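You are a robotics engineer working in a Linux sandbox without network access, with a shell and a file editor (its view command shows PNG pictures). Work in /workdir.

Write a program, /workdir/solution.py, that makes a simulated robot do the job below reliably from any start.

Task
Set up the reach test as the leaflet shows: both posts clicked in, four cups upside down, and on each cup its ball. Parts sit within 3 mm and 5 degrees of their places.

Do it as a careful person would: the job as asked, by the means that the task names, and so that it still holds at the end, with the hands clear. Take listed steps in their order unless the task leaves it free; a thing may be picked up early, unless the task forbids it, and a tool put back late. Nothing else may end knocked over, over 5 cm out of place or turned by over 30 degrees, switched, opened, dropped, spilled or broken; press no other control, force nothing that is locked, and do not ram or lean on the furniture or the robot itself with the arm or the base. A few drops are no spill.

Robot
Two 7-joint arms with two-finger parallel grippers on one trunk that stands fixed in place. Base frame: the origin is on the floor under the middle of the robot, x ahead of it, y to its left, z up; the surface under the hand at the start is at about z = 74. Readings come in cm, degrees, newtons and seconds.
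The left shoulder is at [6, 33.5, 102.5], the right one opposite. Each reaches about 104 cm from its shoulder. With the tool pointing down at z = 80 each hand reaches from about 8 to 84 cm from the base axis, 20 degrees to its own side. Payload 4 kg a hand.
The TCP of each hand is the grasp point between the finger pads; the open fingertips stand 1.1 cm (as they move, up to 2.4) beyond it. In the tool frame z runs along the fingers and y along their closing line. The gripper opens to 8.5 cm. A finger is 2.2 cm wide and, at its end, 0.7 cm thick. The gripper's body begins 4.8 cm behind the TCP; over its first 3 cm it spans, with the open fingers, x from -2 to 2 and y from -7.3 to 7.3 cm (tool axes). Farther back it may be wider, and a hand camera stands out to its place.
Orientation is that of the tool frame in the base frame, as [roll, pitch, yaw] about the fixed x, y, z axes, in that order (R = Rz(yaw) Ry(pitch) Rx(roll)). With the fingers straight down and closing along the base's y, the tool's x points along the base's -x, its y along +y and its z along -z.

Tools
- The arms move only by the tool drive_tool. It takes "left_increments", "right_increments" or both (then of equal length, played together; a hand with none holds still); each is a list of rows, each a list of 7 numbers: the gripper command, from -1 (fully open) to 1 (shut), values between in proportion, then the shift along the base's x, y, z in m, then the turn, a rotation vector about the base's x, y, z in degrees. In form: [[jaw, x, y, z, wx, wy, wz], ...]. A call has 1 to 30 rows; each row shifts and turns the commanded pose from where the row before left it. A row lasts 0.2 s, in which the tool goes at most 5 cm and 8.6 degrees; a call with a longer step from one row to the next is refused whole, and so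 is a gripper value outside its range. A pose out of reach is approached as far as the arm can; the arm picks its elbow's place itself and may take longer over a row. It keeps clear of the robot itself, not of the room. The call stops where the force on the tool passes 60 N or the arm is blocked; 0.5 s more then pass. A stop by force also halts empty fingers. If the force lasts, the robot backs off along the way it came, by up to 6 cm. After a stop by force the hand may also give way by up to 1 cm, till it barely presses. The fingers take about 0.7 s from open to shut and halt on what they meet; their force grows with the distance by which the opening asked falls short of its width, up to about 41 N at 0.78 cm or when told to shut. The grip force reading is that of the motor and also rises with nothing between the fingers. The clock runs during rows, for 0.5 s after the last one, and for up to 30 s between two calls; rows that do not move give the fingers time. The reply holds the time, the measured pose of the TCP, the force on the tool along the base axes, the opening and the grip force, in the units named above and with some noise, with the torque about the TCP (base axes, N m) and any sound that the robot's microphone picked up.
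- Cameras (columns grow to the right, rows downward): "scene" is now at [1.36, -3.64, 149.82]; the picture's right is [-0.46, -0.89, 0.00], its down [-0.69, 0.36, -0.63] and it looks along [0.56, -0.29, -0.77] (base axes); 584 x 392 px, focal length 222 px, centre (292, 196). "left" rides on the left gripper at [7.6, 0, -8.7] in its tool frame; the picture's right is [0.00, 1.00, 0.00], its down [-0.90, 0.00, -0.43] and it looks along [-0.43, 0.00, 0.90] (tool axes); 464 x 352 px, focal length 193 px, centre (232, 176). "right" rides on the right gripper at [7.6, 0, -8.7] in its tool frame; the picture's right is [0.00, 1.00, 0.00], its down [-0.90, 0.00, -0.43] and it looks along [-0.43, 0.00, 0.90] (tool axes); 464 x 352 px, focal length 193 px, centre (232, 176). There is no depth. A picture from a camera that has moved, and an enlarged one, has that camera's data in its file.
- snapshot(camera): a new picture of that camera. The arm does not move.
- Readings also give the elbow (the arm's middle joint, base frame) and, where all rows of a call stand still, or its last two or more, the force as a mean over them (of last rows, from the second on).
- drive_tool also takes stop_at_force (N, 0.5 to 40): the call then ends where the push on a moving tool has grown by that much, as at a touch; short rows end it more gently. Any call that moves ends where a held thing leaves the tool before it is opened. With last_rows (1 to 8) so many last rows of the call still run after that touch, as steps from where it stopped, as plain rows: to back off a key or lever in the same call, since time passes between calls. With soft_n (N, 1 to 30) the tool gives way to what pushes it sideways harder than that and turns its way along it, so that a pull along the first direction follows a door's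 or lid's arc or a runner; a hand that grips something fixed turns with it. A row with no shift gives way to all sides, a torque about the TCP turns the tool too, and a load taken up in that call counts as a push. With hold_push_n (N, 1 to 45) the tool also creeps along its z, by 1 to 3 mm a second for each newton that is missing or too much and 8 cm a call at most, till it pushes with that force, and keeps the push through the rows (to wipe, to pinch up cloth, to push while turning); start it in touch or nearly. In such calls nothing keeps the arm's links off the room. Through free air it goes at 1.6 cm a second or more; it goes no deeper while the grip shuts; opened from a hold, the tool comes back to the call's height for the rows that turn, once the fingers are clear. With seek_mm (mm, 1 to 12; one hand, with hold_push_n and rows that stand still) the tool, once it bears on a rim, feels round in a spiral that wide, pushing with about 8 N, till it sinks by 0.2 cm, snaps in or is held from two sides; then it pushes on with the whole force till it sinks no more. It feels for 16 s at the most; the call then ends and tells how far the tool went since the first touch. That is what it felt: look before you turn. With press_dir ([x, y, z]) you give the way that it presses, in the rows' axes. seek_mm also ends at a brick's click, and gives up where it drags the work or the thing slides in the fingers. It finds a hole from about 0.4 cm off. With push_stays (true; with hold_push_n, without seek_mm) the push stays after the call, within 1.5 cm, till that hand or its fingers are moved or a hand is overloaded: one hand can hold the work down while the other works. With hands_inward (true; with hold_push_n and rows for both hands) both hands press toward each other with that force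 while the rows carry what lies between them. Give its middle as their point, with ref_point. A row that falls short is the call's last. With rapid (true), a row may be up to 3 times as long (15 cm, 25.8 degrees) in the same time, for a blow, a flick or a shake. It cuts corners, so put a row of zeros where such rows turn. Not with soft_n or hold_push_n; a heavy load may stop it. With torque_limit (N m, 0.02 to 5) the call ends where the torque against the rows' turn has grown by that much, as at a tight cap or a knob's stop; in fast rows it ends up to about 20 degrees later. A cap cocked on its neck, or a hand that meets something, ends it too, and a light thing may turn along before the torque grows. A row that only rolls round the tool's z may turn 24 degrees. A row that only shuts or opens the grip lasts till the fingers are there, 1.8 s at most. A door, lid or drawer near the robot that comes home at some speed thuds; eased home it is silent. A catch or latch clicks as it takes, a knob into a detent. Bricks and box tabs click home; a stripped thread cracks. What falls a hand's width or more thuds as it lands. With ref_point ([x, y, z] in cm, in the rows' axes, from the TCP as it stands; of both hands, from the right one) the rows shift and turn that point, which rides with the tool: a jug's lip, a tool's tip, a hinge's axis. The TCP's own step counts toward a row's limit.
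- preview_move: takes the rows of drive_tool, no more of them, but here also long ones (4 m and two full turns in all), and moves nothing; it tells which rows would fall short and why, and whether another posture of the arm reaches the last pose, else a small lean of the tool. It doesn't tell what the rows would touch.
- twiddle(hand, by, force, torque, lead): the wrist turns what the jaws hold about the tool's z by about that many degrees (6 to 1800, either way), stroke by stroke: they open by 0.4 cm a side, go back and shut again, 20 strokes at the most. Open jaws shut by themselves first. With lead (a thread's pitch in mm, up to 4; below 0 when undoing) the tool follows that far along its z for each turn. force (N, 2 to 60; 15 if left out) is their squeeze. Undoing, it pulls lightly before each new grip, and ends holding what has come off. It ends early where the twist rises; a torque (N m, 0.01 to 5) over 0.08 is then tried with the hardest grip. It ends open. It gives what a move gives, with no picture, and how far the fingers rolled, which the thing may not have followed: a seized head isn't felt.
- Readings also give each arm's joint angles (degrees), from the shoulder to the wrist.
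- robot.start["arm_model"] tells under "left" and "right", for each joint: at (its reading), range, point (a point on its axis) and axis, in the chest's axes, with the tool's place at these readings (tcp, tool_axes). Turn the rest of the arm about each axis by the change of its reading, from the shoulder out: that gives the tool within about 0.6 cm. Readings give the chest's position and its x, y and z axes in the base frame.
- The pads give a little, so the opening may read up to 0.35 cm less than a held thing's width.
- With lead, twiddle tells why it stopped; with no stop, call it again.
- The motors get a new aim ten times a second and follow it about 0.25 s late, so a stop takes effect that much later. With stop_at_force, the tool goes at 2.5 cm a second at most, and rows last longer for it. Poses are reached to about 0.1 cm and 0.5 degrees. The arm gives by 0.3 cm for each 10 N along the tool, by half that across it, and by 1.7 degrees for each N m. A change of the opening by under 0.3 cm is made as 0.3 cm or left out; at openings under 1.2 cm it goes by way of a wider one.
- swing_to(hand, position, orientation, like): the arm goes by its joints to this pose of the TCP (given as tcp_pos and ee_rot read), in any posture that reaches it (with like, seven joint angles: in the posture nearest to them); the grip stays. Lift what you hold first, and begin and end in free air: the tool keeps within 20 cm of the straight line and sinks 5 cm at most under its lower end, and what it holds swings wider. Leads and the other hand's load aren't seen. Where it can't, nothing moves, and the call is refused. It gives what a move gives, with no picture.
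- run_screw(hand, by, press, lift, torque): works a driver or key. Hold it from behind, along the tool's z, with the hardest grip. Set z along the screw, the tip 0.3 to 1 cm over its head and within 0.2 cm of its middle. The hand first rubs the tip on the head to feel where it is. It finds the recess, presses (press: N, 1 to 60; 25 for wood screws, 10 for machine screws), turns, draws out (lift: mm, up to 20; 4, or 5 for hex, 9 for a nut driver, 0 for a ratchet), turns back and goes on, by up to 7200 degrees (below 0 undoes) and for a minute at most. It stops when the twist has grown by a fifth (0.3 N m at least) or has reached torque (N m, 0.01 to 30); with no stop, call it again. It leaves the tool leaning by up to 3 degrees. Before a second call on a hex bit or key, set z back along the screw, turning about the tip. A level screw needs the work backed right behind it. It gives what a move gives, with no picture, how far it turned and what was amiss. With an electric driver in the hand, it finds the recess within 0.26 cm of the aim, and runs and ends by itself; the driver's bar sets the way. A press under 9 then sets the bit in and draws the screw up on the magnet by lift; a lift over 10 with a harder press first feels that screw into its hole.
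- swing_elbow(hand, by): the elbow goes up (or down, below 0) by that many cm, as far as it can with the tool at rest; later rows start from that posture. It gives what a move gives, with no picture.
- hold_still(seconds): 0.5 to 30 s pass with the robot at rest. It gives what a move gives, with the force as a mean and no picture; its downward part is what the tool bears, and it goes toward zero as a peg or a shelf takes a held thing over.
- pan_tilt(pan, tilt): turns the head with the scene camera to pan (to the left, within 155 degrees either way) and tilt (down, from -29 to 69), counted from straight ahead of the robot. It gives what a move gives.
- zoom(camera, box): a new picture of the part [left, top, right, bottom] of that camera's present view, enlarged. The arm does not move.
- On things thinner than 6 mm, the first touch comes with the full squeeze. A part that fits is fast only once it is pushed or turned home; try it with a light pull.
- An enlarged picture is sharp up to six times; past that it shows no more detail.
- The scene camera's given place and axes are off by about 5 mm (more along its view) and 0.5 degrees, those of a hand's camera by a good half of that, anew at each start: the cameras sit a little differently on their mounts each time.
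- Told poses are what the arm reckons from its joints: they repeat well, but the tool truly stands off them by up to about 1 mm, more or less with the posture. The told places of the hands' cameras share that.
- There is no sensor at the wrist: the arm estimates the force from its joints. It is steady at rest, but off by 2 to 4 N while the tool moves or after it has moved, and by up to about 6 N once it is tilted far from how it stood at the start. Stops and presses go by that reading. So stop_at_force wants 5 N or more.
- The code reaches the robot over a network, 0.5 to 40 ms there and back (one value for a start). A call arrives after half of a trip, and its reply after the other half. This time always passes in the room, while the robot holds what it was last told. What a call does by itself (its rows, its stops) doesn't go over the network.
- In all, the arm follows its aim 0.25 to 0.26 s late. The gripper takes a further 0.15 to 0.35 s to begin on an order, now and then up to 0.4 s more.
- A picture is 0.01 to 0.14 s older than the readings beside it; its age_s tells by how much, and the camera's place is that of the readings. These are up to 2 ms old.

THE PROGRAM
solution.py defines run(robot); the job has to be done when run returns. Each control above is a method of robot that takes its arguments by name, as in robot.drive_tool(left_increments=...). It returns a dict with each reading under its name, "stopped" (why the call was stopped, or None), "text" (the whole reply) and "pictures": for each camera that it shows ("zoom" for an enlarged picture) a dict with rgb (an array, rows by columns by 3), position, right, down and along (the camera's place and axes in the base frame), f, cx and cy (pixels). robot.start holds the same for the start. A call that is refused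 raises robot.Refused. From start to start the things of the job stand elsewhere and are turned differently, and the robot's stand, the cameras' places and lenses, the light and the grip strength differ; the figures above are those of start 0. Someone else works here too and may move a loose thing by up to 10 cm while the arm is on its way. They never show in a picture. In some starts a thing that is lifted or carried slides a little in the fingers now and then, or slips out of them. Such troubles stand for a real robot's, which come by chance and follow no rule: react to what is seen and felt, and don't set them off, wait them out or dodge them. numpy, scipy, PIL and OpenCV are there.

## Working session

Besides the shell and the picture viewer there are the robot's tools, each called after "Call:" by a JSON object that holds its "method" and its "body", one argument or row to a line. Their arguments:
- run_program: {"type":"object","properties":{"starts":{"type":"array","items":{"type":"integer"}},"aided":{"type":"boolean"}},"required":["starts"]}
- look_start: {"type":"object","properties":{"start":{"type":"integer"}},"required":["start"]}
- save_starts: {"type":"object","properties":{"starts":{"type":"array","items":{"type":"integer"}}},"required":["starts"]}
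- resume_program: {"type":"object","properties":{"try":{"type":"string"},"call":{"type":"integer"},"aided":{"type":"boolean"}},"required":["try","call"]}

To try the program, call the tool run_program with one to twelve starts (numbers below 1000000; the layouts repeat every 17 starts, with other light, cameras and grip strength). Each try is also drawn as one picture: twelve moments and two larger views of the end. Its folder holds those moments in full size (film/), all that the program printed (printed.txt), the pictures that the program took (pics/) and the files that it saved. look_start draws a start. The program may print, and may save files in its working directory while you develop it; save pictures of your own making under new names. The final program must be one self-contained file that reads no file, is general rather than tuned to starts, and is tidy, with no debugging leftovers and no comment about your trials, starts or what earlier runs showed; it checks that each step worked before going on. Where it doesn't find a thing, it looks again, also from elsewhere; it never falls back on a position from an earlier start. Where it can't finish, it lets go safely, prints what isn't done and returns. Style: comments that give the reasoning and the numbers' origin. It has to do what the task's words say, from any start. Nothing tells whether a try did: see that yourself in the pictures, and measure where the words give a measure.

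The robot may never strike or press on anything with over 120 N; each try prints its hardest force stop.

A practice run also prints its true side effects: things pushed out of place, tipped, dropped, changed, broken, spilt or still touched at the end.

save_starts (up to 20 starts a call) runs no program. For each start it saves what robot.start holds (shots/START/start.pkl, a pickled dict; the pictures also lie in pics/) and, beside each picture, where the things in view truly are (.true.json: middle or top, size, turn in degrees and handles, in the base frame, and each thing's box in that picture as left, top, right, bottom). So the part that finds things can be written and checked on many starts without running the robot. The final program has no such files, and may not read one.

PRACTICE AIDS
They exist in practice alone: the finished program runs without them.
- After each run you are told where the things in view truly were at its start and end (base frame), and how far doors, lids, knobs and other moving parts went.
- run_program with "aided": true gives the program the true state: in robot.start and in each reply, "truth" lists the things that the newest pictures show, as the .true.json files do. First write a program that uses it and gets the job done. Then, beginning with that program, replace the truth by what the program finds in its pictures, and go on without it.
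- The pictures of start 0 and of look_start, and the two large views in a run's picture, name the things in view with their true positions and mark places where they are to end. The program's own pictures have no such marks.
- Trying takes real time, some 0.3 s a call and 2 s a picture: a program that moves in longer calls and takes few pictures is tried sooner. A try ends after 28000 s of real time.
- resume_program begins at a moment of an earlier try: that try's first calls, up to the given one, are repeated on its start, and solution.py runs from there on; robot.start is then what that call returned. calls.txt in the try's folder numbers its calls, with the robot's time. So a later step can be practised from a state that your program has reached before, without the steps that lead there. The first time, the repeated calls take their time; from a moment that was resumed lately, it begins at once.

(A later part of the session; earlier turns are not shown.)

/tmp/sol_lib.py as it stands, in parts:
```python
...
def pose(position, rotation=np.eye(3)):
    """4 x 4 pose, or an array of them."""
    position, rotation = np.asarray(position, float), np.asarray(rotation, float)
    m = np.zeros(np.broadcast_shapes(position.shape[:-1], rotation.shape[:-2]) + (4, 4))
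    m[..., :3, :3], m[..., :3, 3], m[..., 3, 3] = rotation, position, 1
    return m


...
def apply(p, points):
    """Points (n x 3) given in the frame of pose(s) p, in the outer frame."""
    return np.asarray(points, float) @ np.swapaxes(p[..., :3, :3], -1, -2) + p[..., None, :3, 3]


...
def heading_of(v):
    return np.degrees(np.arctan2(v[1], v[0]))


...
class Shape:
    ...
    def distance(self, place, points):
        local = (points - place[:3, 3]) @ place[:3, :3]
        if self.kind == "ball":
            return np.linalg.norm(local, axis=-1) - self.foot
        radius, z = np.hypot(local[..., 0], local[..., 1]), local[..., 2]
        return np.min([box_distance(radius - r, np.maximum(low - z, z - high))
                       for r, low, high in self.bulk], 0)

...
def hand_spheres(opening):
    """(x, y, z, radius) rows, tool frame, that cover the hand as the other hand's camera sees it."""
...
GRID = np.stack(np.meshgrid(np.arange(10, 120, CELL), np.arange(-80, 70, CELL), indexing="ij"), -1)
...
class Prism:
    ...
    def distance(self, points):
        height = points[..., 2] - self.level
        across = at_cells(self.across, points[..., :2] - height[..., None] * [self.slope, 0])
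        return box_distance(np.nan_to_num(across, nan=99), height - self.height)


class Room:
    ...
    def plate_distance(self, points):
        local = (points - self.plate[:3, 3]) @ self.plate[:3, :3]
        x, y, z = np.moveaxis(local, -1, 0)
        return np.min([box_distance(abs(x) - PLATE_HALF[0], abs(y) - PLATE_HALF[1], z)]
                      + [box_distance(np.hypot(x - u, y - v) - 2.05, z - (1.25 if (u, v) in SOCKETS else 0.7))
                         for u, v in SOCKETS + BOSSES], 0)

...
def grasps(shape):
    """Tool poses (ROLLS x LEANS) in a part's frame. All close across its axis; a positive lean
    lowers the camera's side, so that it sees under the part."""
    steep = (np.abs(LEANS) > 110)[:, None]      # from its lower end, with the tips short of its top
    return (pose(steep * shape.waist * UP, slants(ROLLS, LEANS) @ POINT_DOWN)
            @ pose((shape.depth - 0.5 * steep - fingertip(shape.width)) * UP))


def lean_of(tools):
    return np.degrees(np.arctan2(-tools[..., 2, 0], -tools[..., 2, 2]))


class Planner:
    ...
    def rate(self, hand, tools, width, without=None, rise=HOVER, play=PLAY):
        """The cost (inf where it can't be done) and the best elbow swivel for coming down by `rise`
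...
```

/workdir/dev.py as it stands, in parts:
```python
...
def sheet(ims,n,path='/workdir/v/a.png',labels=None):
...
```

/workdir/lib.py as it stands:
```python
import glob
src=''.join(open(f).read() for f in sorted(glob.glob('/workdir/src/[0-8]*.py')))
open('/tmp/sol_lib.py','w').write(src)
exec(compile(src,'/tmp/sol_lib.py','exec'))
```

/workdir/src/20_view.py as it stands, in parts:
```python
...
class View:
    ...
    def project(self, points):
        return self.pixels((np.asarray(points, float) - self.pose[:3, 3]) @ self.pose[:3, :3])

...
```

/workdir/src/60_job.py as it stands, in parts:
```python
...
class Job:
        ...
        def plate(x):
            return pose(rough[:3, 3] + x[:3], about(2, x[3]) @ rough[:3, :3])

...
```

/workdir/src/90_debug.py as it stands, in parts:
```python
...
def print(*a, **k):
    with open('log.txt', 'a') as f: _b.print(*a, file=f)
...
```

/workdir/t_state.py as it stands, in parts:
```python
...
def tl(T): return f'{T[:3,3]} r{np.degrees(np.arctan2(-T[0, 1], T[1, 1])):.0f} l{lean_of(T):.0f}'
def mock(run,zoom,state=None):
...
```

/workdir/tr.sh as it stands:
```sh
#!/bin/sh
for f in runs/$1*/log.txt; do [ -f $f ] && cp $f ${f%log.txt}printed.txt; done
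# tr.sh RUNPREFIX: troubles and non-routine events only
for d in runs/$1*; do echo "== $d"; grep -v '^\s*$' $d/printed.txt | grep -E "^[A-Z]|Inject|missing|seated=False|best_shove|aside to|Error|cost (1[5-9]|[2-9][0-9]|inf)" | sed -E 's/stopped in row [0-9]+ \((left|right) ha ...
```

Call:
{"method": "run_program", "body": {
  "starts": [232,233,234,235,236,237,238,239]
}}

```text
start 232: the program ran to its end; ended at 664 s after 403 calls; force stops 0; side effects: none; picture: runs/055_start232/film.png
truly, at the start (base frame, cm): target cup middle [51.7, 5.6, 76.2], turned 83.0 degrees; target ball middle [71.3, -9.8, 76.0], turned -35.0 degrees; target cup middle [71.1, 12.8, 76.2], turned 76.0 degrees; target ball middle [52.4, -40.6, 76.0], turned -118.0 degrees; target cup middle [61.5, 6.1, 76.2], turned 93.0 degrees; target ball middle [43.5, -19.4, 76.0], turned -1.0 degrees; target cup middle [43.5, 13.4, 76.2], turned 110.0 degrees; target ball middle [35.9, -11.5, 76.0], turned 33.0 degrees; short post middle [40.5, -2.2, 76.6], turned 41.0 degrees; tall post middle [72.5, -40.2, 75.9], turned 65.0 degrees; gripper finger middle [53.9, 29.0, 75.8], turned -90.0 degrees; gripper finger middle [49.1, 29.0, 75.8], turned -90.0 degrees; finger stand middle [51.5, 29.5, 74.7], turned -90.0 degrees; joint pin middle [48.9, 38.5, 74.8], turned -90.0 degrees; gripper palm middle [68.5, 27.7, 76.3], turned -90.0 degrees; joint pin middle [48.9, 43.5, 74.8], turned -90.0 degrees
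truly, at the end (base frame, cm): target cup middle [52.8, -3.1, 77.4], turned 60.0 degrees; target ball middle [52.9, -3.1, 81.6], turned -3.0 degrees; target cup middle [59.4, -8.4, 81.8], turned 56.0 degrees; target ball middle [59.4, -8.4, 86.0], turned -94.0 degrees; target cup middle [52.7, -13.7, 77.4], turned 85.0 degrees; target ball middle [52.8, -13.5, 81.6], turned 37.0 degrees; target cup middle [59.4, -18.8, 85.2], turned 81.0 degrees; target ball middle [59.3, -18.8, 89.4], turned 173.0 degrees; short post middle [59.4, -8.4, 77.8], turned 91.0 degrees; tall post middle [59.4, -18.8, 79.5], turned -90.0 degrees; gripper finger middle [53.9, 29.0, 75.8], turned -90.0 degrees; gripper finger middle [49.1, 29.0, 75.8], turned -90.0 degrees; joint pin middle [48.9, 38.5, 74.8], turned -90.0 degrees; finger stand middle [51.5, 29.5, 74.7], turned -90.0 degrees; ball holder middle [59.0, -30.5, 74.5], turned -90.0 degrees; joint pin middle [48.9, 43.5, 74.8], turned -90.0 degrees

start 233: the program ran to its end; ended at 233 s after 106 calls; force stops 0; side effects: none; picture: runs/055_start233/film.png
truly, at the start (base frame, cm): target cup middle [49.1, -8.5, 76.2], turned 124.0 degrees; target ball middle [52.4, -25.7, 76.0], turned 23.0 degrees; target cup middle [66.4, 7.9, 76.2], turned 89.0 degrees; target ball middle [45.6, -33.4, 76.0], turned 144.0 degrees; target cup middle [70.5, 0.9, 76.2], turned 81.0 degrees; target ball middle [79.2, -4.9, 76.0], turned -76.0 degrees; target cup middle [49.3, 8.7, 76.2], turned 70.0 degrees; target ball middle [46.8, -17.7, 76.0], turned -63.0 degrees; short post middle [76.5, -25.9, 76.6], turned -71.0 degrees; tall post middle [81.0, 3.2, 75.9], turned -175.0 degrees; gripper finger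 middle [59.1, 24.0, 75.8], turned -90.0 degrees; gripper finger middle [63.9, 24.0, 75.8], turned -90.0 degrees; finger stand middle [61.5, 24.5, 74.7], turned -90.0 degrees; joint pin middle [58.9, 33.5, 74.8], turned -90.0 degrees; joint pin middle [58.9, 38.5, 74.8], turned -90.0 degrees; ball holder middle [69.0, -35.5, 74.5], turned -90.0 degrees
truly, at the end (base frame, cm): target cup middle [49.1, -8.5, 76.2], turned 124.0 degrees; target ball middle [52.4, -25.7, 76.0], turned 23.0 degrees; target cup middle [66.4, 7.9, 76.2], turned 89.0 degrees; target ball middle [45.6, -33.4, 76.0], turned 144.0 degrees; target cup middle [70.5, 0.9, 76.2], turned 81.0 degrees; target ball middle [79.2, -4.9, 76.0], turned -76.0 degrees; target cup middle [49.3, 8.7, 76.2], turned 70.0 degrees; target ball middle [46.8, -17.7, 76.0], turned -63.0 degrees; short post middle [76.5, -25.9, 76.6], turned -71.0 degrees; tall post middle [64.1, -11.4, 77.1], turned -132.0 degrees; gripper finger middle [59.1, 24.0, 75.8], turned -90.0 degrees; joint pin middle [58.9, 33.5, 74.8], turned -90.0 degrees; joint pin middle [58.9, 38.5, 74.8], turned -90.0 degrees; small servo middle [58.0, 43.5, 75.2], turned -90.0 degrees; gripper finger middle [63.9, 24.0, 75.8], turned -90.0 degrees; finger stand middle [61.5, 24.5, 74.7], turned -90.0 degrees

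start 234: the program ran to its end; ended at 628 s after 369 calls; force stops 0; side effects: none; picture: runs/055_start234/film.png
truly, at the start (base frame, cm): target cup middle [48.0, -5.1, 76.2], turned 60.0 degrees; target ball middle [58.0, -30.0, 76.0], turned 163.0 degrees; target cup middle [75.5, 8.7, 76.2], turned 111.0 degrees; target ball middle [47.1, -23.1, 76.0], turned -60.0 degrees; target cup middle [62.9, 3.7, 76.2], turned 95.0 degrees; target ball middle [77.8, -22.5, 76.0], turned -154.0 degrees; target cup middle [63.2, 11.9, 76.2], turned 103.0 degrees; target ball middle [49.0, -13.0, 76.0], turned -138.0 degrees; short post middle [74.0, -3.8, 76.6], turned -121.0 degrees; tall post middle [71.2, -22.1, 75.9], turned -76.0 degrees; gripper finger middle [54.1, 23.9, 75.8], turned -90.0 degrees; gripper finger middle [58.9, 23.9, 75.8], turned -90.0 degrees; finger stand middle [56.5, 24.5, 74.7], turned -90.0 degrees; joint pin middle [54.0, 33.5, 74.8], turned -90.0 degrees; gripper palm middle [73.5, 22.6, 76.3], turned -90.0 degrees; joint pin middle [54.0, 38.5, 74.8], turned -90.0 degrees
truly, at the end (base frame, cm): target cup middle [57.8, -8.1, 77.4], turned 81.0 degrees; target ball middle [57.9, -8.1, 81.6], turned -125.0 degrees; target cup middle [64.3, -13.3, 81.8], turned 94.0 degrees; target ball middle [64.4, -13.4, 86.0], turned -80.0 degrees; target cup middle [57.9, -18.7, 77.4], turned 89.0 degrees; target ball middle [57.9, -18.7, 81.6], turned -126.0 degrees; target cup middle [64.3, -23.8, 85.2], turned 69.0 degrees; target ball middle [64.5, -23.8, 89.4], turned -151.0 degrees; short post middle [64.4, -13.4, 77.8], turned 179.0 degrees; tall post middle [64.4, -23.8, 79.5], turned -178.0 degrees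; gripper finger middle [54.1, 23.9, 75.8], turned -90.0 degrees; joint pin middle [54.0, 33.5, 74.8], turned -90.0 degrees; joint pin middle [54.0, 38.5, 74.8], turned -90.0 degrees; gripper finger middle [58.9, 23.9, 75.8], turned -90.0 degrees; small servo middle [53.0, 43.5, 75.2], turned -90.0 degrees; finger stand middle [56.5, 24.5, 74.7], turned -90.0 degrees

start 235: the program ran to its end; ended at 661 s after 394 calls; force stops 0; side effects: none; picture: runs/055_start235/film.png
truly, at the start (base frame, cm): target cup middle [47.3, 6.3, 76.2], turned 110.0 degrees; target ball middle [60.1, -39.5, 76.0], turned 120.0 degrees; target cup middle [60.7, 15.2, 76.2], turned 92.0 degrees; target ball middle [35.3, -25.7, 76.0], turned 111.0 degrees; target cup middle [63.4, 4.9, 76.2], turned 84.0 degrees; target ball middle [72.1, -43.3, 76.0], turned -92.0 degrees; target cup middle [38.1, 9.9, 76.2], turned 66.0 degrees; target ball middle [70.6, -14.7, 76.0], turned 47.0 degrees; short post middle [70.9, -5.2, 76.6], turned -175.0 degrees; tall post middle [44.5, -2.3, 75.9], turned 166.0 degrees; gripper finger middle [49.1, 29.0, 75.8], turned -90.0 degrees; gripper finger middle [53.9, 29.0, 75.8], turned -90.0 degrees; finger stand middle [51.5, 29.5, 74.7], turned -90.0 degrees; joint pin middle [48.9, 38.5, 74.8], turned -90.0 degrees; joint pin middle [48.9, 43.5, 74.8], turned -90.0 degrees; gripper palm middle [68.5, 27.7, 76.3], turned -90.0 degrees
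truly, at the end (base frame, cm): target cup middle [52.9, -3.1, 77.4], turned 117.0 degrees; target ball middle [52.9, -3.2, 81.6], turned 135.0 degrees; target cup middle [59.4, -8.4, 81.8], turned 90.0 degrees; target ball middle [59.4, -8.4, 86.0], turned 64.0 degrees; target cup middle [52.7, -13.5, 77.4], turned 65.0 degrees; target ball middle [52.8, -13.6, 81.6], turned -108.0 degrees; target cup middle [59.4, -18.8, 85.2], turned 49.0 degrees; target ball middle [59.3, -18.8, 89.4], turned 78.0 degrees; short post middle [59.4, -8.4, 77.8], turned -180.0 degrees; tall post middle [59.4, -18.8, 79.5], turned 90.0 degrees; gripper finger middle [53.9, 29.0, 75.8], turned -90.0 degrees; gripper finger middle [49.1, 29.0, 75.8], turned -90.0 degrees; joint pin middle [48.9, 38.5, 74.8], turned -90.0 degrees; finger stand middle [51.5, 29.5, 74.7], turned -90.0 degrees; ball holder middle [59.0, -30.5, 74.5], turned -90.0 degrees; joint pin middle [48.9, 43.5, 74.8], turned -90.0 degrees

start 236: the program ran to its end; ended at 433 s after 290 calls; force stops 0; side effects: none; picture: runs/055_start236/film.png
truly, at the start (base frame, cm): target cup middle [57.6, -0.5, 76.2], turned 90.0 degrees; target ball middle [72.5, -26.8, 76.0], turned -150.0 degrees; target cup middle [66.9, 13.5, 76.2], turned 52.0 degrees; target ball middle [47.3, -24.8, 76.0], turned -111.0 degrees; target cup middle [71.0, 1.3, 76.2], turned 109.0 degrees; target ball middle [47.7, -45.7, 76.0], turned 46.0 degrees; target cup middle [53.1, 12.3, 76.2], turned 105.0 degrees; target ball middle [64.0, -46.3, 76.0], turned -32.0 degrees; short post middle [71.0, -17.7, 76.6], turned -8.0 degrees; tall post middle [49.3, -7.3, 75.9], turned 90.0 degrees; gripper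 finger middle [54.1, 24.0, 75.8], turned -90.0 degrees; gripper finger middle [58.9, 24.0, 75.8], turned -90.0 degrees; finger stand middle [56.5, 24.5, 74.7], turned -90.0 degrees; joint pin middle [53.9, 33.5, 74.8], turned -90.0 degrees; joint pin middle [53.9, 38.5, 74.8], turned -90.0 degrees; ball holder middle [64.0, -35.5, 74.5], turned -90.0 degrees
truly, at the end (base frame, cm): target cup middle [57.7, -8.2, 77.4], turned 83.0 degrees; target ball middle [57.7, -8.2, 81.6], turned -162.0 degrees; target cup middle [64.4, -13.5, 81.8], turned 73.0 degrees; target ball middle [64.5, -13.4, 86.0], turned -99.0 degrees; target cup middle [57.7, -18.6, 77.4], turned 89.0 degrees; target ball middle [57.9, -18.6, 81.6], turned -27.0 degrees; target cup middle [64.4, -23.7, 85.2], turned 47.0 degrees; target ball middle [64.5, -23.7, 89.4], turned -64.0 degrees; short post middle [64.4, -13.4, 77.8], turned -2.0 degrees; tall post middle [64.4, -23.8, 79.5], turned 90.0 degrees; gripper finger middle [54.1, 24.0, 75.8], turned -90.0 degrees; joint pin middle [53.9, 33.5, 74.8], turned -90.0 degrees; joint pin middle [53.9, 38.5, 74.8], turned -90.0 degrees; gripper finger middle [58.9, 24.0, 75.8], turned -90.0 degrees; small servo middle [53.0, 43.5, 75.2], turned -90.0 degrees; finger stand middle [56.5, 24.5, 74.7], turned -90.0 degrees

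start 237: the program ran to its end; ended at 810 s after 469 calls; force stops 0; side effects: none; picture: runs/055_start237/film.png
truly, at the start (base frame, cm): target cup middle [50.5, 7.2, 76.2], turned 85.0 degrees; target ball middle [38.5, -25.2, 76.0], turned -95.0 degrees; target cup middle [73.0, 14.1, 76.2], turned 84.0 degrees; target ball middle [57.1, -23.8, 76.0], turned -74.0 degrees; target cup middle [62.5, 9.2, 76.2], turned 120.0 degrees; target ball middle [68.1, -12.2, 76.0], turned -45.0 degrees; target cup middle [41.8, 8.3, 76.2], turned 62.0 degrees; target ball middle [42.5, -39.9, 76.0], turned 94.0 degrees; short post middle [70.9, -2.7, 76.6], turned -132.0 degrees; tall post middle [45.5, -3.1, 75.9], turned -114.0 degrees; gripper finger middle [49.1, 29.0, 75.8], turned -90.0 degrees; gripper finger middle [53.9, 29.0, 75.8], turned -90.0 degrees; finger stand middle [51.5, 29.5, 74.7], turned -90.0 degrees; ball holder middle [59.0, -30.5, 74.5], turned -90.0 degrees; joint pin middle [48.9, 38.5, 74.8], turned -90.0 degrees; gripper palm middle [68.5, 27.7, 76.3], turned -90.0 degrees
truly, at the end (base frame, cm): target cup middle [52.7, -3.3, 77.4], turned 94.0 degrees; target ball middle [52.9, -3.2, 81.6], turned -31.0 degrees; target cup middle [59.3, -8.3, 81.8], turned -130.0 degrees; target ball middle [59.3, -8.4, 86.0], turned -79.0 degrees; target cup middle [52.8, -13.6, 77.4], turned 114.0 degrees; target ball middle [52.9, -13.6, 81.6], turned 90.0 degrees; target cup middle [59.4, -18.8, 85.2], turned 23.0 degrees; target ball middle [59.3, -18.7, 89.4], turned 78.0 degrees; short post middle [59.4, -8.4, 77.8], turned 180.0 degrees; tall post middle [59.4, -18.8, 79.5], turned 90.0 degrees; gripper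 finger middle [53.9, 29.0, 75.8], turned -90.0 degrees; gripper finger middle [49.1, 29.0, 75.8], turned -90.0 degrees; joint pin middle [48.9, 38.5, 74.8], turned -90.0 degrees; finger stand middle [51.5, 29.5, 74.7], turned -90.0 degrees; ball holder middle [59.0, -30.5, 74.5], turned -90.0 degrees; joint pin middle [48.9, 43.5, 74.8], turned -90.0 degrees

start 238: the program ran to its end; ended at 770 s after 462 calls; force stops 0; side effects: wt ball far on the floor; wt ball low is still touched; picture: runs/055_start238/film.png
truly, at the start (base frame, cm): target cup middle [47.7, 6.0, 76.2], turned 93.0 degrees; target ball middle [38.7, -18.4, 76.0], turned -66.0 degrees; target cup middle [68.5, 3.7, 76.2], turned 121.0 degrees; target ball middle [69.6, -24.4, 76.0], turned 69.0 degrees; target cup middle [60.4, 5.0, 76.2], turned 103.0 degrees; target ball middle [54.4, -23.8, 76.0], turned -176.0 degrees; target cup middle [36.0, 1.9, 76.2], turned 92.0 degrees; target ball middle [64.5, -40.6, 76.0], turned 0.0 degrees; short post middle [37.4, -7.3, 76.6], turned 106.0 degrees; tall post middle [67.0, -14.5, 75.9], turned 140.0 degrees; ball holder middle [59.0, -30.5, 74.5], turned -90.0 degrees; gripper finger middle [49.1, 29.0, 75.8], turned -90.0 degrees; gripper finger middle [53.9, 29.0, 75.8], turned -90.0 degrees; finger stand middle [51.5, 29.5, 74.7], turned -90.0 degrees; joint pin middle [48.9, 38.5, 74.8], turned -90.0 degrees; gripper palm middle [68.5, 27.7, 76.3], turned -90.0 degrees
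truly, at the end (base frame, cm): target cup middle [52.8, -3.1, 77.4], turned 102.0 degrees; target ball middle [17.3, -14.8, 75.6], turned -76.0 degrees; target cup middle [59.4, -8.3, 81.8], turned 110.0 degrees; target ball middle [59.4, -8.5, 86.0], turned 113.0 degrees; target cup middle [52.8, -13.4, 77.4], turned 27.0 degrees; target ball middle [54.4, -23.8, 76.0], turned -176.0 degrees; target cup middle [59.5, -18.7, 85.2], turned 42.0 degrees; short post middle [59.4, -8.4, 77.8], turned -89.0 degrees; tall post middle [59.4, -18.8, 79.5], turned 90.0 degrees; joint pin middle [48.9, 43.5, 74.8], turned -90.0 degrees; joint pin middle [48.9, 38.5, 74.8], turned -90.0 degrees; small servo middle [48.0, 48.5, 75.2], turned -90.0 degrees; gripper finger middle [49.1, 29.0, 75.8], turned -90.0 degrees; gripper finger middle [53.9, 29.0, 75.8], turned -90.0 degrees; finger stand middle [51.5, 29.5, 74.7], turned -90.0 degrees; upper arm link middle [70.0, 52.9, 81.2], turned -90.0 degrees

start 239: the program ran to its end; ended at 1519 s after 1054 calls; force stops 0; side effects: none; picture: runs/055_start239/film.png
truly, at the start (base frame, cm): target cup middle [53.4, -0.3, 76.2], turned 87.0 degrees; target ball middle [46.9, -28.8, 76.0], turned -156.0 degrees; target cup middle [74.3, 4.6, 76.2], turned 65.0 degrees; target ball middle [46.4, -10.0, 76.0], turned -173.0 degrees; target cup middle [61.1, 4.5, 76.2], turned 89.0 degrees; target ball middle [70.8, -44.3, 76.0], turned 80.0 degrees; target cup middle [63.3, 14.6, 76.2], turned 112.0 degrees; target ball middle [36.6, -31.3, 76.0], turned 83.0 degrees; short post middle [73.9, -4.1, 76.6], turned -145.0 degrees; tall post middle [69.7, -27.5, 75.9], turned -145.0 degrees;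 gripper finger middle [54.1, 23.9, 75.8], turned -90.0 degrees; gripper finger middle [58.9, 23.9, 75.8], turned -90.0 degrees; finger stand middle [56.5, 24.5, 74.7], turned -90.0 degrees; joint pin middle [54.0, 33.5, 74.8], turned -90.0 degrees; joint pin middle [54.0, 38.5, 74.8], turned -90.0 degrees; ball holder middle [64.0, -35.5, 74.5], turned -90.0 degrees
truly, at the end (base frame, cm): target cup middle [56.3, 5.3, 76.2], turned 122.0 degrees; target ball middle [46.9, -28.8, 76.0], turned -156.0 degrees; target cup middle [64.5, -13.3, 81.8], turned 60.0 degrees; target ball middle [53.6, 2.2, 76.0], turned 158.0 degrees; target cup middle [61.1, 4.5, 76.2], turned 89.0 degrees; target ball middle [70.8, -44.3, 76.0], turned 80.0 degrees; target cup middle [63.3, 14.6, 76.2], turned 112.0 degrees; target ball middle [36.6, -31.3, 76.0], turned 83.0 degrees; short post middle [64.4, -13.4, 77.8], turned 90.0 degrees; tall post middle [64.4, -23.8, 79.5], turned -180.0 degrees; gripper palm middle [73.5, 22.6, 76.3], turned -90.0 degrees; gripper finger middle [58.9, 23.9, 75.8], turned -90.0 degrees; gripper finger middle [54.1, 23.9, 75.8], turned -90.0 degrees; finger stand middle [56.5, 24.5, 74.7], turned -90.0 degrees; forearm link middle [73.5, 34.7, 76.4], turned -90.0 degrees; joint pin middle [54.0, 33.5, 74.8], turned -90.0 degrees
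```

```bash
cd /workdir && ./tr.sh 055_start233 30; ./tr.sh 055_start238 30;  ./tr.sh 055_start239 60
```

```text
== runs/055_start233
[29 53s] choose tall post at [84.27 3.57 76.58] tilt 77 seated=True cost inf (1.0)
[29 53s] best_shove cost 4.0 right [79.86 -0.52 78.09] roll -0 lean 30 push [0. 4. 0.] (1.7)
[38 79s] choose tall post at [84.09 4.3 76.58] tilt 77 seated=False cost 14.0 left [83.84 4.36 77.07] roll -14 lean 28 sw 30 (1.0)
[56 111s] carry aside to [35.67 3.97 76.59] tilt 77 [35.79 4.21 83.14] roll -120 lean 28 (0.2)
Tall post: the right arm's swing was stopped: stopped (right hand): the held thing left the tool
[85 167s] choose tall post at [66.33 -9. 77.78] tilt 77 seated=True cost inf (1.0)
[85 167s] best_shove cost inf (1.4)
Tall post: there is no room to grasp it or to push it free.
[86 167s] choose tall post at [66.38 -9. 77.78] tilt 77 seated=True cost inf (1.0)
[86 167s] best_shove cost inf (1.4)
Tall post: there is no room to grasp it or to push it free.
[87 167s] choose tall post at [66.38 -9. 77.78] tilt 77 seated=True cost inf (1.0)
[87 167s] best_shove cost inf (1.5)
Tall post: there is no room to grasp it or to push it free.
[88 167s] choose tall post at [66.38 -9. 77.78] tilt 77 seated=True cost inf (1.0)
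[88 167s] best_shove cost inf (1.4)
Tall post: there is no room to grasp it or to push it free.
[89 167s] choose tall post at [66.36 -8.99 77.78] tilt 77 seated=True cost inf (1.0)
[89 167s] best_shove cost inf (1.4)
Tall post: there is no room to grasp it or to push it free.
[91 167s] choose tall post at [66.33 -9. 77.78] tilt 77 seated=True cost inf (0.9)
[91 167s] best_shove cost inf (1.4)
Tall post: there is no room to grasp it or to push it free.
[92 167s] choose tall post at [66.37 -8.99 77.78] tilt 77 seated=True cost inf (1.0)
[92 167s] best_shove cost inf (1.4)
Tall post: there is no room to grasp it or to push it free.
[93 167s] choose tall post at [66.39 -9. 77.78] tilt 77 seated=True cost inf (1.0)
[93 167s] best_shove cost inf (1.5)
Tall post: there is no room to grasp it or to push it free.
[94 167s] choose tall post at [66.38 -8.99 77.78] tilt 77 seated=True cost inf (0.9)
== runs/055_start238
[30 52s] choose tall post at [ 69.66 -16.55 76.62] tilt 77 seated=False cost 12.2 right [ 69.46 -16.39 77.1 ] roll -40 lean 28 sw 0 (1.2)
[41 79s] carry aside to [ 27.97 -23.68 76.62] tilt 77 [ 28.15 -23.82 83.07] roll 150 lean 29 (0.1)
[96 177s] Inject drop short post [59.24 -8.03 85.93]
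Short post: injected.
[220 354s] Inject drop purple cup [ 52.32 -13.21 85.34]
Purple cup: injected.
[230 367s] survey missing ['white ball'] (1.4)
[257 420s] survey missing ['white ball'] (1.1)
[289 472s] survey missing ['white ball'] (1.1)
[298 487s] Inject drop pink ball [ 59.47 -18.62 96.39]
Pink ball: injected.
[305 495s] survey missing ['pink ball', 'white ball'] (1.2)
Pink ball: it is nowhere to be seen.
[355 589s] survey missing ['pink ball', 'white ball'] (1.1)
[379 615s] choose pink ball at [95.46 6.85 76.03] tilt 0 seated=True cost inf (4.5)
[379 615s] best_shove cost inf (0.1)
Pink ball: there is no room to grasp it or to push it free.
[385 636s] survey missing ['pink ball', 'white ball'] (1.2)
[409 662s] choose pink ball at [95.52 6.93 76. ] tilt 0 seated=True cost inf (4.4)
[409 662s] best_shove cost inf (0.1)
Pink ball: there is no room to grasp it or to push it free.
[415 682s] survey missing ['pink ball', 'white ball'] (1.1)
Pink ball: it is nowhere to be seen.
Not done: pink ball, white ball, yellow ball
== runs/055_start239
[29 54s] choose tall post at [ 72.43 -25.7 76.66] tilt 77 seated=False cost 11.6 right [ 72.22 -25.85 77.14] roll 35 lean 28 sw 15 (1.4)
[42 88s] carry aside to [35.35 -2. 76.68] tilt 77 [35.58 -2.08 83.07] roll 180 lean 29 (0.1)
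[64 131s] Inject drop tall post [ 43.36 -12.96 88.33]
Tall post: injected.
[122 240s] Inject drop short post [ 64.44 -13.69 85.84]
Short post: injected.
[174 336s] Inject drop yellow cup [ 64.14 -12.83 89.92]
Yellow cup: injected.
The short post isn't seen in its place.
[186 361s] survey missing ['short post'] (1.4)
Short post: it is no longer where it was.
[215 388s] survey missing ['short post'] (1.1)
Short post: it is no longer where it was.
[245 418s] survey missing ['short post'] (1.1)
Short post: it isn't between the fingers.
[277 448s] survey missing ['short post'] (1.0)
Short post: it is no longer where it was.
[306 474s] survey missing ['short post'] (1.1)
[356 550s] choose short post at [63.06 48.12 76.57] tilt 67 seated=True cost inf (2.3)
[356 550s] best_shove cost inf (0.6)
Short post: there is no room to grasp it or to push it free.
[359 556s] survey missing ['short post'] (1.0)
Short post: it is no longer where it was.
[388 583s] survey missing ['short post'] (1.1)
Short post: it is no longer where it was.
[416 609s] survey missing ['short post'] (1.1)
[467 685s] choose short post at [63.06 48.13 76.57] tilt 67 seated=True cost inf (2.2)
[467 685s] best_shove cost inf (0.6)
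Short post: there is no room to grasp it or to push it free.
[470 691s] survey missing ['short post'] (1.2)
[514 750s] choose short post at [63.05 48.1 76.57] tilt 67 seated=True cost inf (2.1)
[514 750s] best_shove cost inf (0.6)
Short post: there is no room to grasp it or to push it free.
[517 756s] survey missing ['short post'] (1.1)
[568 832s] choose short post at [63.07 48.07 76.57] tilt 67 seated=True cost inf (2.1)
[568 832s] best_shove cost inf (0.6)
Short post: there is no room to grasp it or to push it free.
[571 838s] survey missing ['short post'] (1.0)
Short post: it is no longer where it was.
[600 867s] survey missing ['short post'] (1.1)
[651 946s] choose short post at [63.08 48.14 76.57] tilt 67 seated=True cost inf (2.0)
[651 946s] best_shove cost inf (0.6)
Short post: there is no room to grasp it or to push it free.
[654 952s] survey missing ['short post'] (1.0)
Short post: it is no longer where it was.
[683 976s] survey missing ['short post'] (0.9)
[727 1032s] choose short post at [63.05 48.12 76.57] tilt 67 seated=True cost inf (1.7)
[727 1032s] best_shove cost inf (0.6)
Short post: there is no room to grasp it or to push it free.
[730 1037s] survey missing ['short post'] (0.9)
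[780 1110s] choose short post at [63.06 48.12 76.57] tilt 67 seated=True cost inf (1.7)
[780 1110s] best_shove cost inf (0.6)
Short post: there is no room to grasp it or to push it free.
[783 1116s] survey missing ['short post'] (0.9)
[834 1190s] choose short post at [63.04 48.12 76.58] tilt 67 seated=True cost inf (1.9)
[834 1190s] best_shove cost inf (0.6)
Short post: there is no room to grasp it or to push it free.
[837 1195s] survey missing ['short post'] (0.9)
[891 1274s] choose short post at [72.72 21.54 76.22] tilt 73 seated=False cost 15.4 left [72.59 21.32 76.71] roll 62 lean 28 sw 0 (2.3)
Short post: it is no longer where it was.
```

```bash
cd /workdir && grep -E "fit#" runs/055_start239/log.txt | grep -E "sighting|follow|pick" | sed -n 10,200p | awk '{print $4,$(NF-1),$NF}' | sort | uniq -c | sort -k2,3 | awk '{printf "%s %s %s %s; ",$1,$2,$3,$4}'; echo; sed -n '/^\[6[0-9] /,/^\[85 /p' runs/055_start233/log.txt | cut -c1-200 | tail -22; ls runs/055_start233/pics | tail -60 | grep png | tr '\n' ' '
```

```text
1 follow sup=0.33 vis=0.69; 1 follow sup=0.37 vis=0.69; 1 follow sup=0.38 vis=0.69; 1 follow sup=0.43 vis=0.68; 1 follow sup=0.44 vis=0.67; 1 follow sup=0.45 vis=0.66; 1 follow sup=0.45 vis=0.67; 1 follow sup=0.46 vis=0.65; 1 follow sup=0.46 vis=0.66; 1 follow sup=0.47 vis=0.66; 2 follow sup=0.48 vis=0.67; 3 follow sup=0.48 vis=0.65; 3 follow sup=0.48 vis=0.66; 2 follow sup=0.49 vis=0.67; 3 follow sup=0.49 vis=0.66; 4 follow sup=0.49 vis=0.65; 1 follow sup=0.50 vis=0.61; 1 follow sup=0.50 vis=0.67; 2 follow sup=0.50 vis=0.64; 9 follow sup=0.50 vis=0.66; 1 follow sup=0.51 vis=0.63; 2 follow sup=0.51 vis=0.65; 2 follow sup=0.51 vis=0.67; 4 follow sup=0.51 vis=0.66; 1 follow sup=0.52 vis=0.61; 1 follow sup=0.52 vis=0.62; 1 follow sup=0.52 vis=0.63; 1 follow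 sup=0.52 vis=0.65; 1 follow sup=0.52 vis=0.67; 1 follow sup=0.52 vis=0.70; 2 follow sup=0.52 vis=0.66; 2 follow sup=0.52 vis=0.69; 5 follow sup=0.52 vis=0.68; 1 follow sup=0.53 vis=0.64; 2 follow sup=0.53 vis=0.68; 2 follow sup=0.53 vis=0.69; 2 follow sup=0.53 vis=0.71; 3 follow sup=0.53 vis=0.65; 1 follow sup=0.54 vis=0.69; 1 follow sup=0.54 vis=0.70; 2 follow sup=0.54 vis=0.71; 1 follow sup=0.55 vis=0.68; 1 follow sup=0.55 vis=0.70; 1 follow sup=0.55 vis=0.71; 2 follow sup=0.55 vis=0.69; 1 follow sup=0.56 vis=0.71; 1 follow sup=0.98 vis=0.85; 1 follow sup=1.00 vis=1.00; 1 pick sup=0.45 vis=0.68; 1 pick sup=0.92 vis=1.00; 1 pick sup=0.99 vis=0.82; 1 pick sup=1.00 vis=1.00; 1 sighting sup=0.12 vis=1.00; 3 sighting sup=0.13 vis=1.00; 1 sighting sup=0.15 vis=1.00; 5 sighting sup=0.16 vis=1.00; 2 sighting sup=0.17 vis=1.00; 1 sighting sup=0.18 vis=1.00; 5 sighting sup=0.19 vis=1.00; 3 sighting sup=0.20 vis=1.00; 1 sighting sup=0.21 vis=1.00; 1 sighting sup=0.22 vis=0.54; 1 sighting sup=0.22 vis=0.94; 5 sighting sup=0.22 vis=1.00; 1 sighting sup=0.23 vis=0.93; 6 sighting sup=0.23 vis=1.00; 3 sighting sup=0.24 vis=1.00; 1 sighting sup=0.25 vis=1.00; 1 sighting sup=0.26 vis=1.00; 1 sighting sup=0.27 vis=1.00; 1 sighting sup=0.28 vis=0.91; 1 sighting sup=0.28 vis=0.92; 1 sighting sup=0.28 vis=1.00; 1 sighting sup=0.29 vis=0.47; 1 sighting sup=0.29 vis=1.00; 1 sighting sup=0.30 vis=0.40; 1 sighting sup=0.30 vis=1.00; 1 sighting sup=0.31 vis=0.53; 1 sighting sup=0.31 vis=1.00; 11 sighting sup=0.32 vis=1.00; 6 sighting sup=0.33 vis=1.00; 1 sighting sup=0.34 vis=0.42; 2 sighting sup=0.34 vis=1.00; 1 sighting sup=0.35 vis=1.00; 1 sighting sup=0.36 vis=0.45; 1 sighting sup=0.36 vis=0.46; 1 sighting sup=0.37 vis=0.45; 1 sighting sup=0.37 vis=0.82; 2 sighting sup=0.37 vis=1.00; 7 sighting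 sup=0.38 vis=1.00; 3 sighting sup=0.39 vis=1.00; 1 sighting sup=0.42 vis=0.50; 1 sighting sup=0.45 vis=0.47; 1 sighting sup=0.60 vis=0.49; 1 sighting sup=0.60 vis=0.52; 1 sighting sup=0.61 vis=0.50; 1 sighting sup=0.61 vis=0.51; 2 sighting sup=0.67 vis=0.94; 1 sighting sup=0.68 vis=0.95; 2 sighting sup=0.68 vis=0.94; 2 sighting sup=0.69 vis=0.94; 
[60 115s]     drive_tool left z 77.15 F [1.4, 0.9, -0.5] stopped: None []
[62 117s] way left [ 52.    34.   113.93] roll 60 lean -0 sw 0 legs 2 (0.0)
[65 127s] choose tall post at [35.6   3.95 76.61] tilt 77 seated=True cost 8.0 right [35.52  3.82 77.14] roll -120 lean -17 sw -30 (0.1)
[66 130s] way right [35.52  3.82 83.14] roll -120 lean -17 sw -30 legs 3 (0.0)
[70 140s]   fit#6 follow blue x=[ 0.1  -0.21  0.02  0.14 -0.06  0.08] sup=1.00 vis=1.00
[73 144s]   fit#7 pick blue x=[ 0.02 -0.01 -0.03 -0.11 -0.08  0.  ] sup=0.96 vis=1.00
[74 146s] grip 0.00 -> 5.36 F 40.2 (0.0)
[75 147s] way right [ 69.01 -23.83  89.09] roll -0 lean 60 sw -15 legs 3 (0.0)
[78 155s]     swing_to right z 87.7 F [0.8, -0.9, -0.3] stopped: stopped (right hand): the held thing left the tool; the commanded pose is now the measured one []
Tall post: the right arm's swing was stopped: stopped (right hand): the held thing left the tool; the commanded pose is now the measured one.
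[80 158s] grip 1.60 -> 1.61 F 0.1 (0.0)
[81 161s] way right [ 52.   -34.   113.93] roll -60 lean -0 sw 0 legs 2 (0.0)
[85 167s]   fit#8 sighting blue x=[-0.06 -0.01  0.   -0.27  0.19 -0.16] sup=0.96 vis=0.89
052_zoom.png 058_zoom.png 072_zoom.png 073_zoom.png 082_zoom.png 089_zoom.png 092_zoom.png 106_zoom.png 107_zoom.png 108_zoom.png 109_zoom.png 111_zoom.png 112_zoom.png 113_zoom.png 115_zoom.png 116_zoom.png 117_zoom.png 118_zoom.png 120_zoom.png 121_zoom.png 122_zoom.png 124_zoom.png 125_zoom.png 126_zoom.png 127_zoom.png 129_zoom.png 130_zoom.png 131_zoom.png 132_zoom.png 134_zoom.png 
```

```bash
cd /workdir && cat > t_p1.py <<'E'
from t_state import *
np.set_printoptions(precision=2)
j=mock('runs/055_start233','106',85); p=j.parts[0]
print(p.pose[:3,3],heading_of(p.pose[:3,2]),apply(np.linalg.inv(j.plate),[p.pose[:3,3]]),j.plate[:3,3])
v=j.overviews[0]; im=np.uint8(np.clip(v.rgb*255,0,255))
for pr,c in zip(j.planner.room.prisms,[(255,0,255),(0,255,0),(255,0,0)]):
    cs,_=cv2.findContours(np.uint8(pr.across<=0),cv2.RETR_LIST,cv2.CHAIN_APPROX_NONE)
    for k in cs:
        P=GRID[k[:,0,1],k[:,0,0]]; cv2.polylines(im,[np.int32(v.project(np.c_[P,np.full(len(P),j.level)]))],True,c)
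sheet([im,np.array(Image.open('runs/055_start233/pics/107_zoom.png').convert('RGB'))],2)
tools=p.pose@grasps(p.shape)
for h in j.hands:
    c,_=j.planner.rate(h,tools.reshape(-1,4,4),p.shape.width,p); print(h.side,np.sort(c)[:5])
T=tools.reshape(-1,4,4); l=lean_of(T); ok=(abs(T[:,2,1])<.2)&(l>-50)&(l<70)
b=np.r_[hand_spheres(5.38),hand_spheres(7)]
for t,li in zip(T[ok],l[ok]):
    C=apply(t,b[:,:3]); print(tl(t),(j.planner.room.plate_distance(C)-b[:,3]).min().round(2),(j.planner.distance(C,[p])-b[:,3]).min().round(2))
E
python t_p1.py
```

```text
[66.33 -9.   77.78] 47.97854475645044 [[0.21 6.99 2.65]] [ 66.13 -15.99  75.13]
left [inf inf inf inf inf]
right [inf inf inf inf inf]
[66.6  -8.7  78.15] r48 l-47 -0.06 -0.06
[66.53 -8.79 78.24] r48 l-32 -0.03 -0.03
[66.44 -8.88 78.3 ] r48 l-17 0.06 0.06
[66.35 -8.99 78.33] r48 l-2 -0.05 -0.05
[66.25 -9.09 78.32] r48 l13 -0.11 -0.11
[66.16 -9.19 78.27] r48 l28 -0.0 -0.0
[ 63.08 -12.61  77.61] r48 l43 -0.02 -0.02
[ 62.97 -12.74  77.4 ] r48 l58 -0.16 -0.16
[ 63.08 -12.61  77.61] r-132 l-43 -0.02 -0.02
[66.16 -9.19 78.27] r-132 l-28 -0.0 -0.0
[66.25 -9.09 78.32] r-132 l-13 -0.11 -0.11
[66.35 -8.99 78.33] r-132 l2 -0.05 -0.05
[66.44 -8.88 78.3 ] r-132 l17 0.06 0.06
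[66.53 -8.79 78.24] r-132 l32 -0.03 -0.03
[66.6  -8.7  78.15] r-132 l47 -0.06 -0.06
[66.66 -8.64 78.04] r-132 l62 -0.11 -0.11
```

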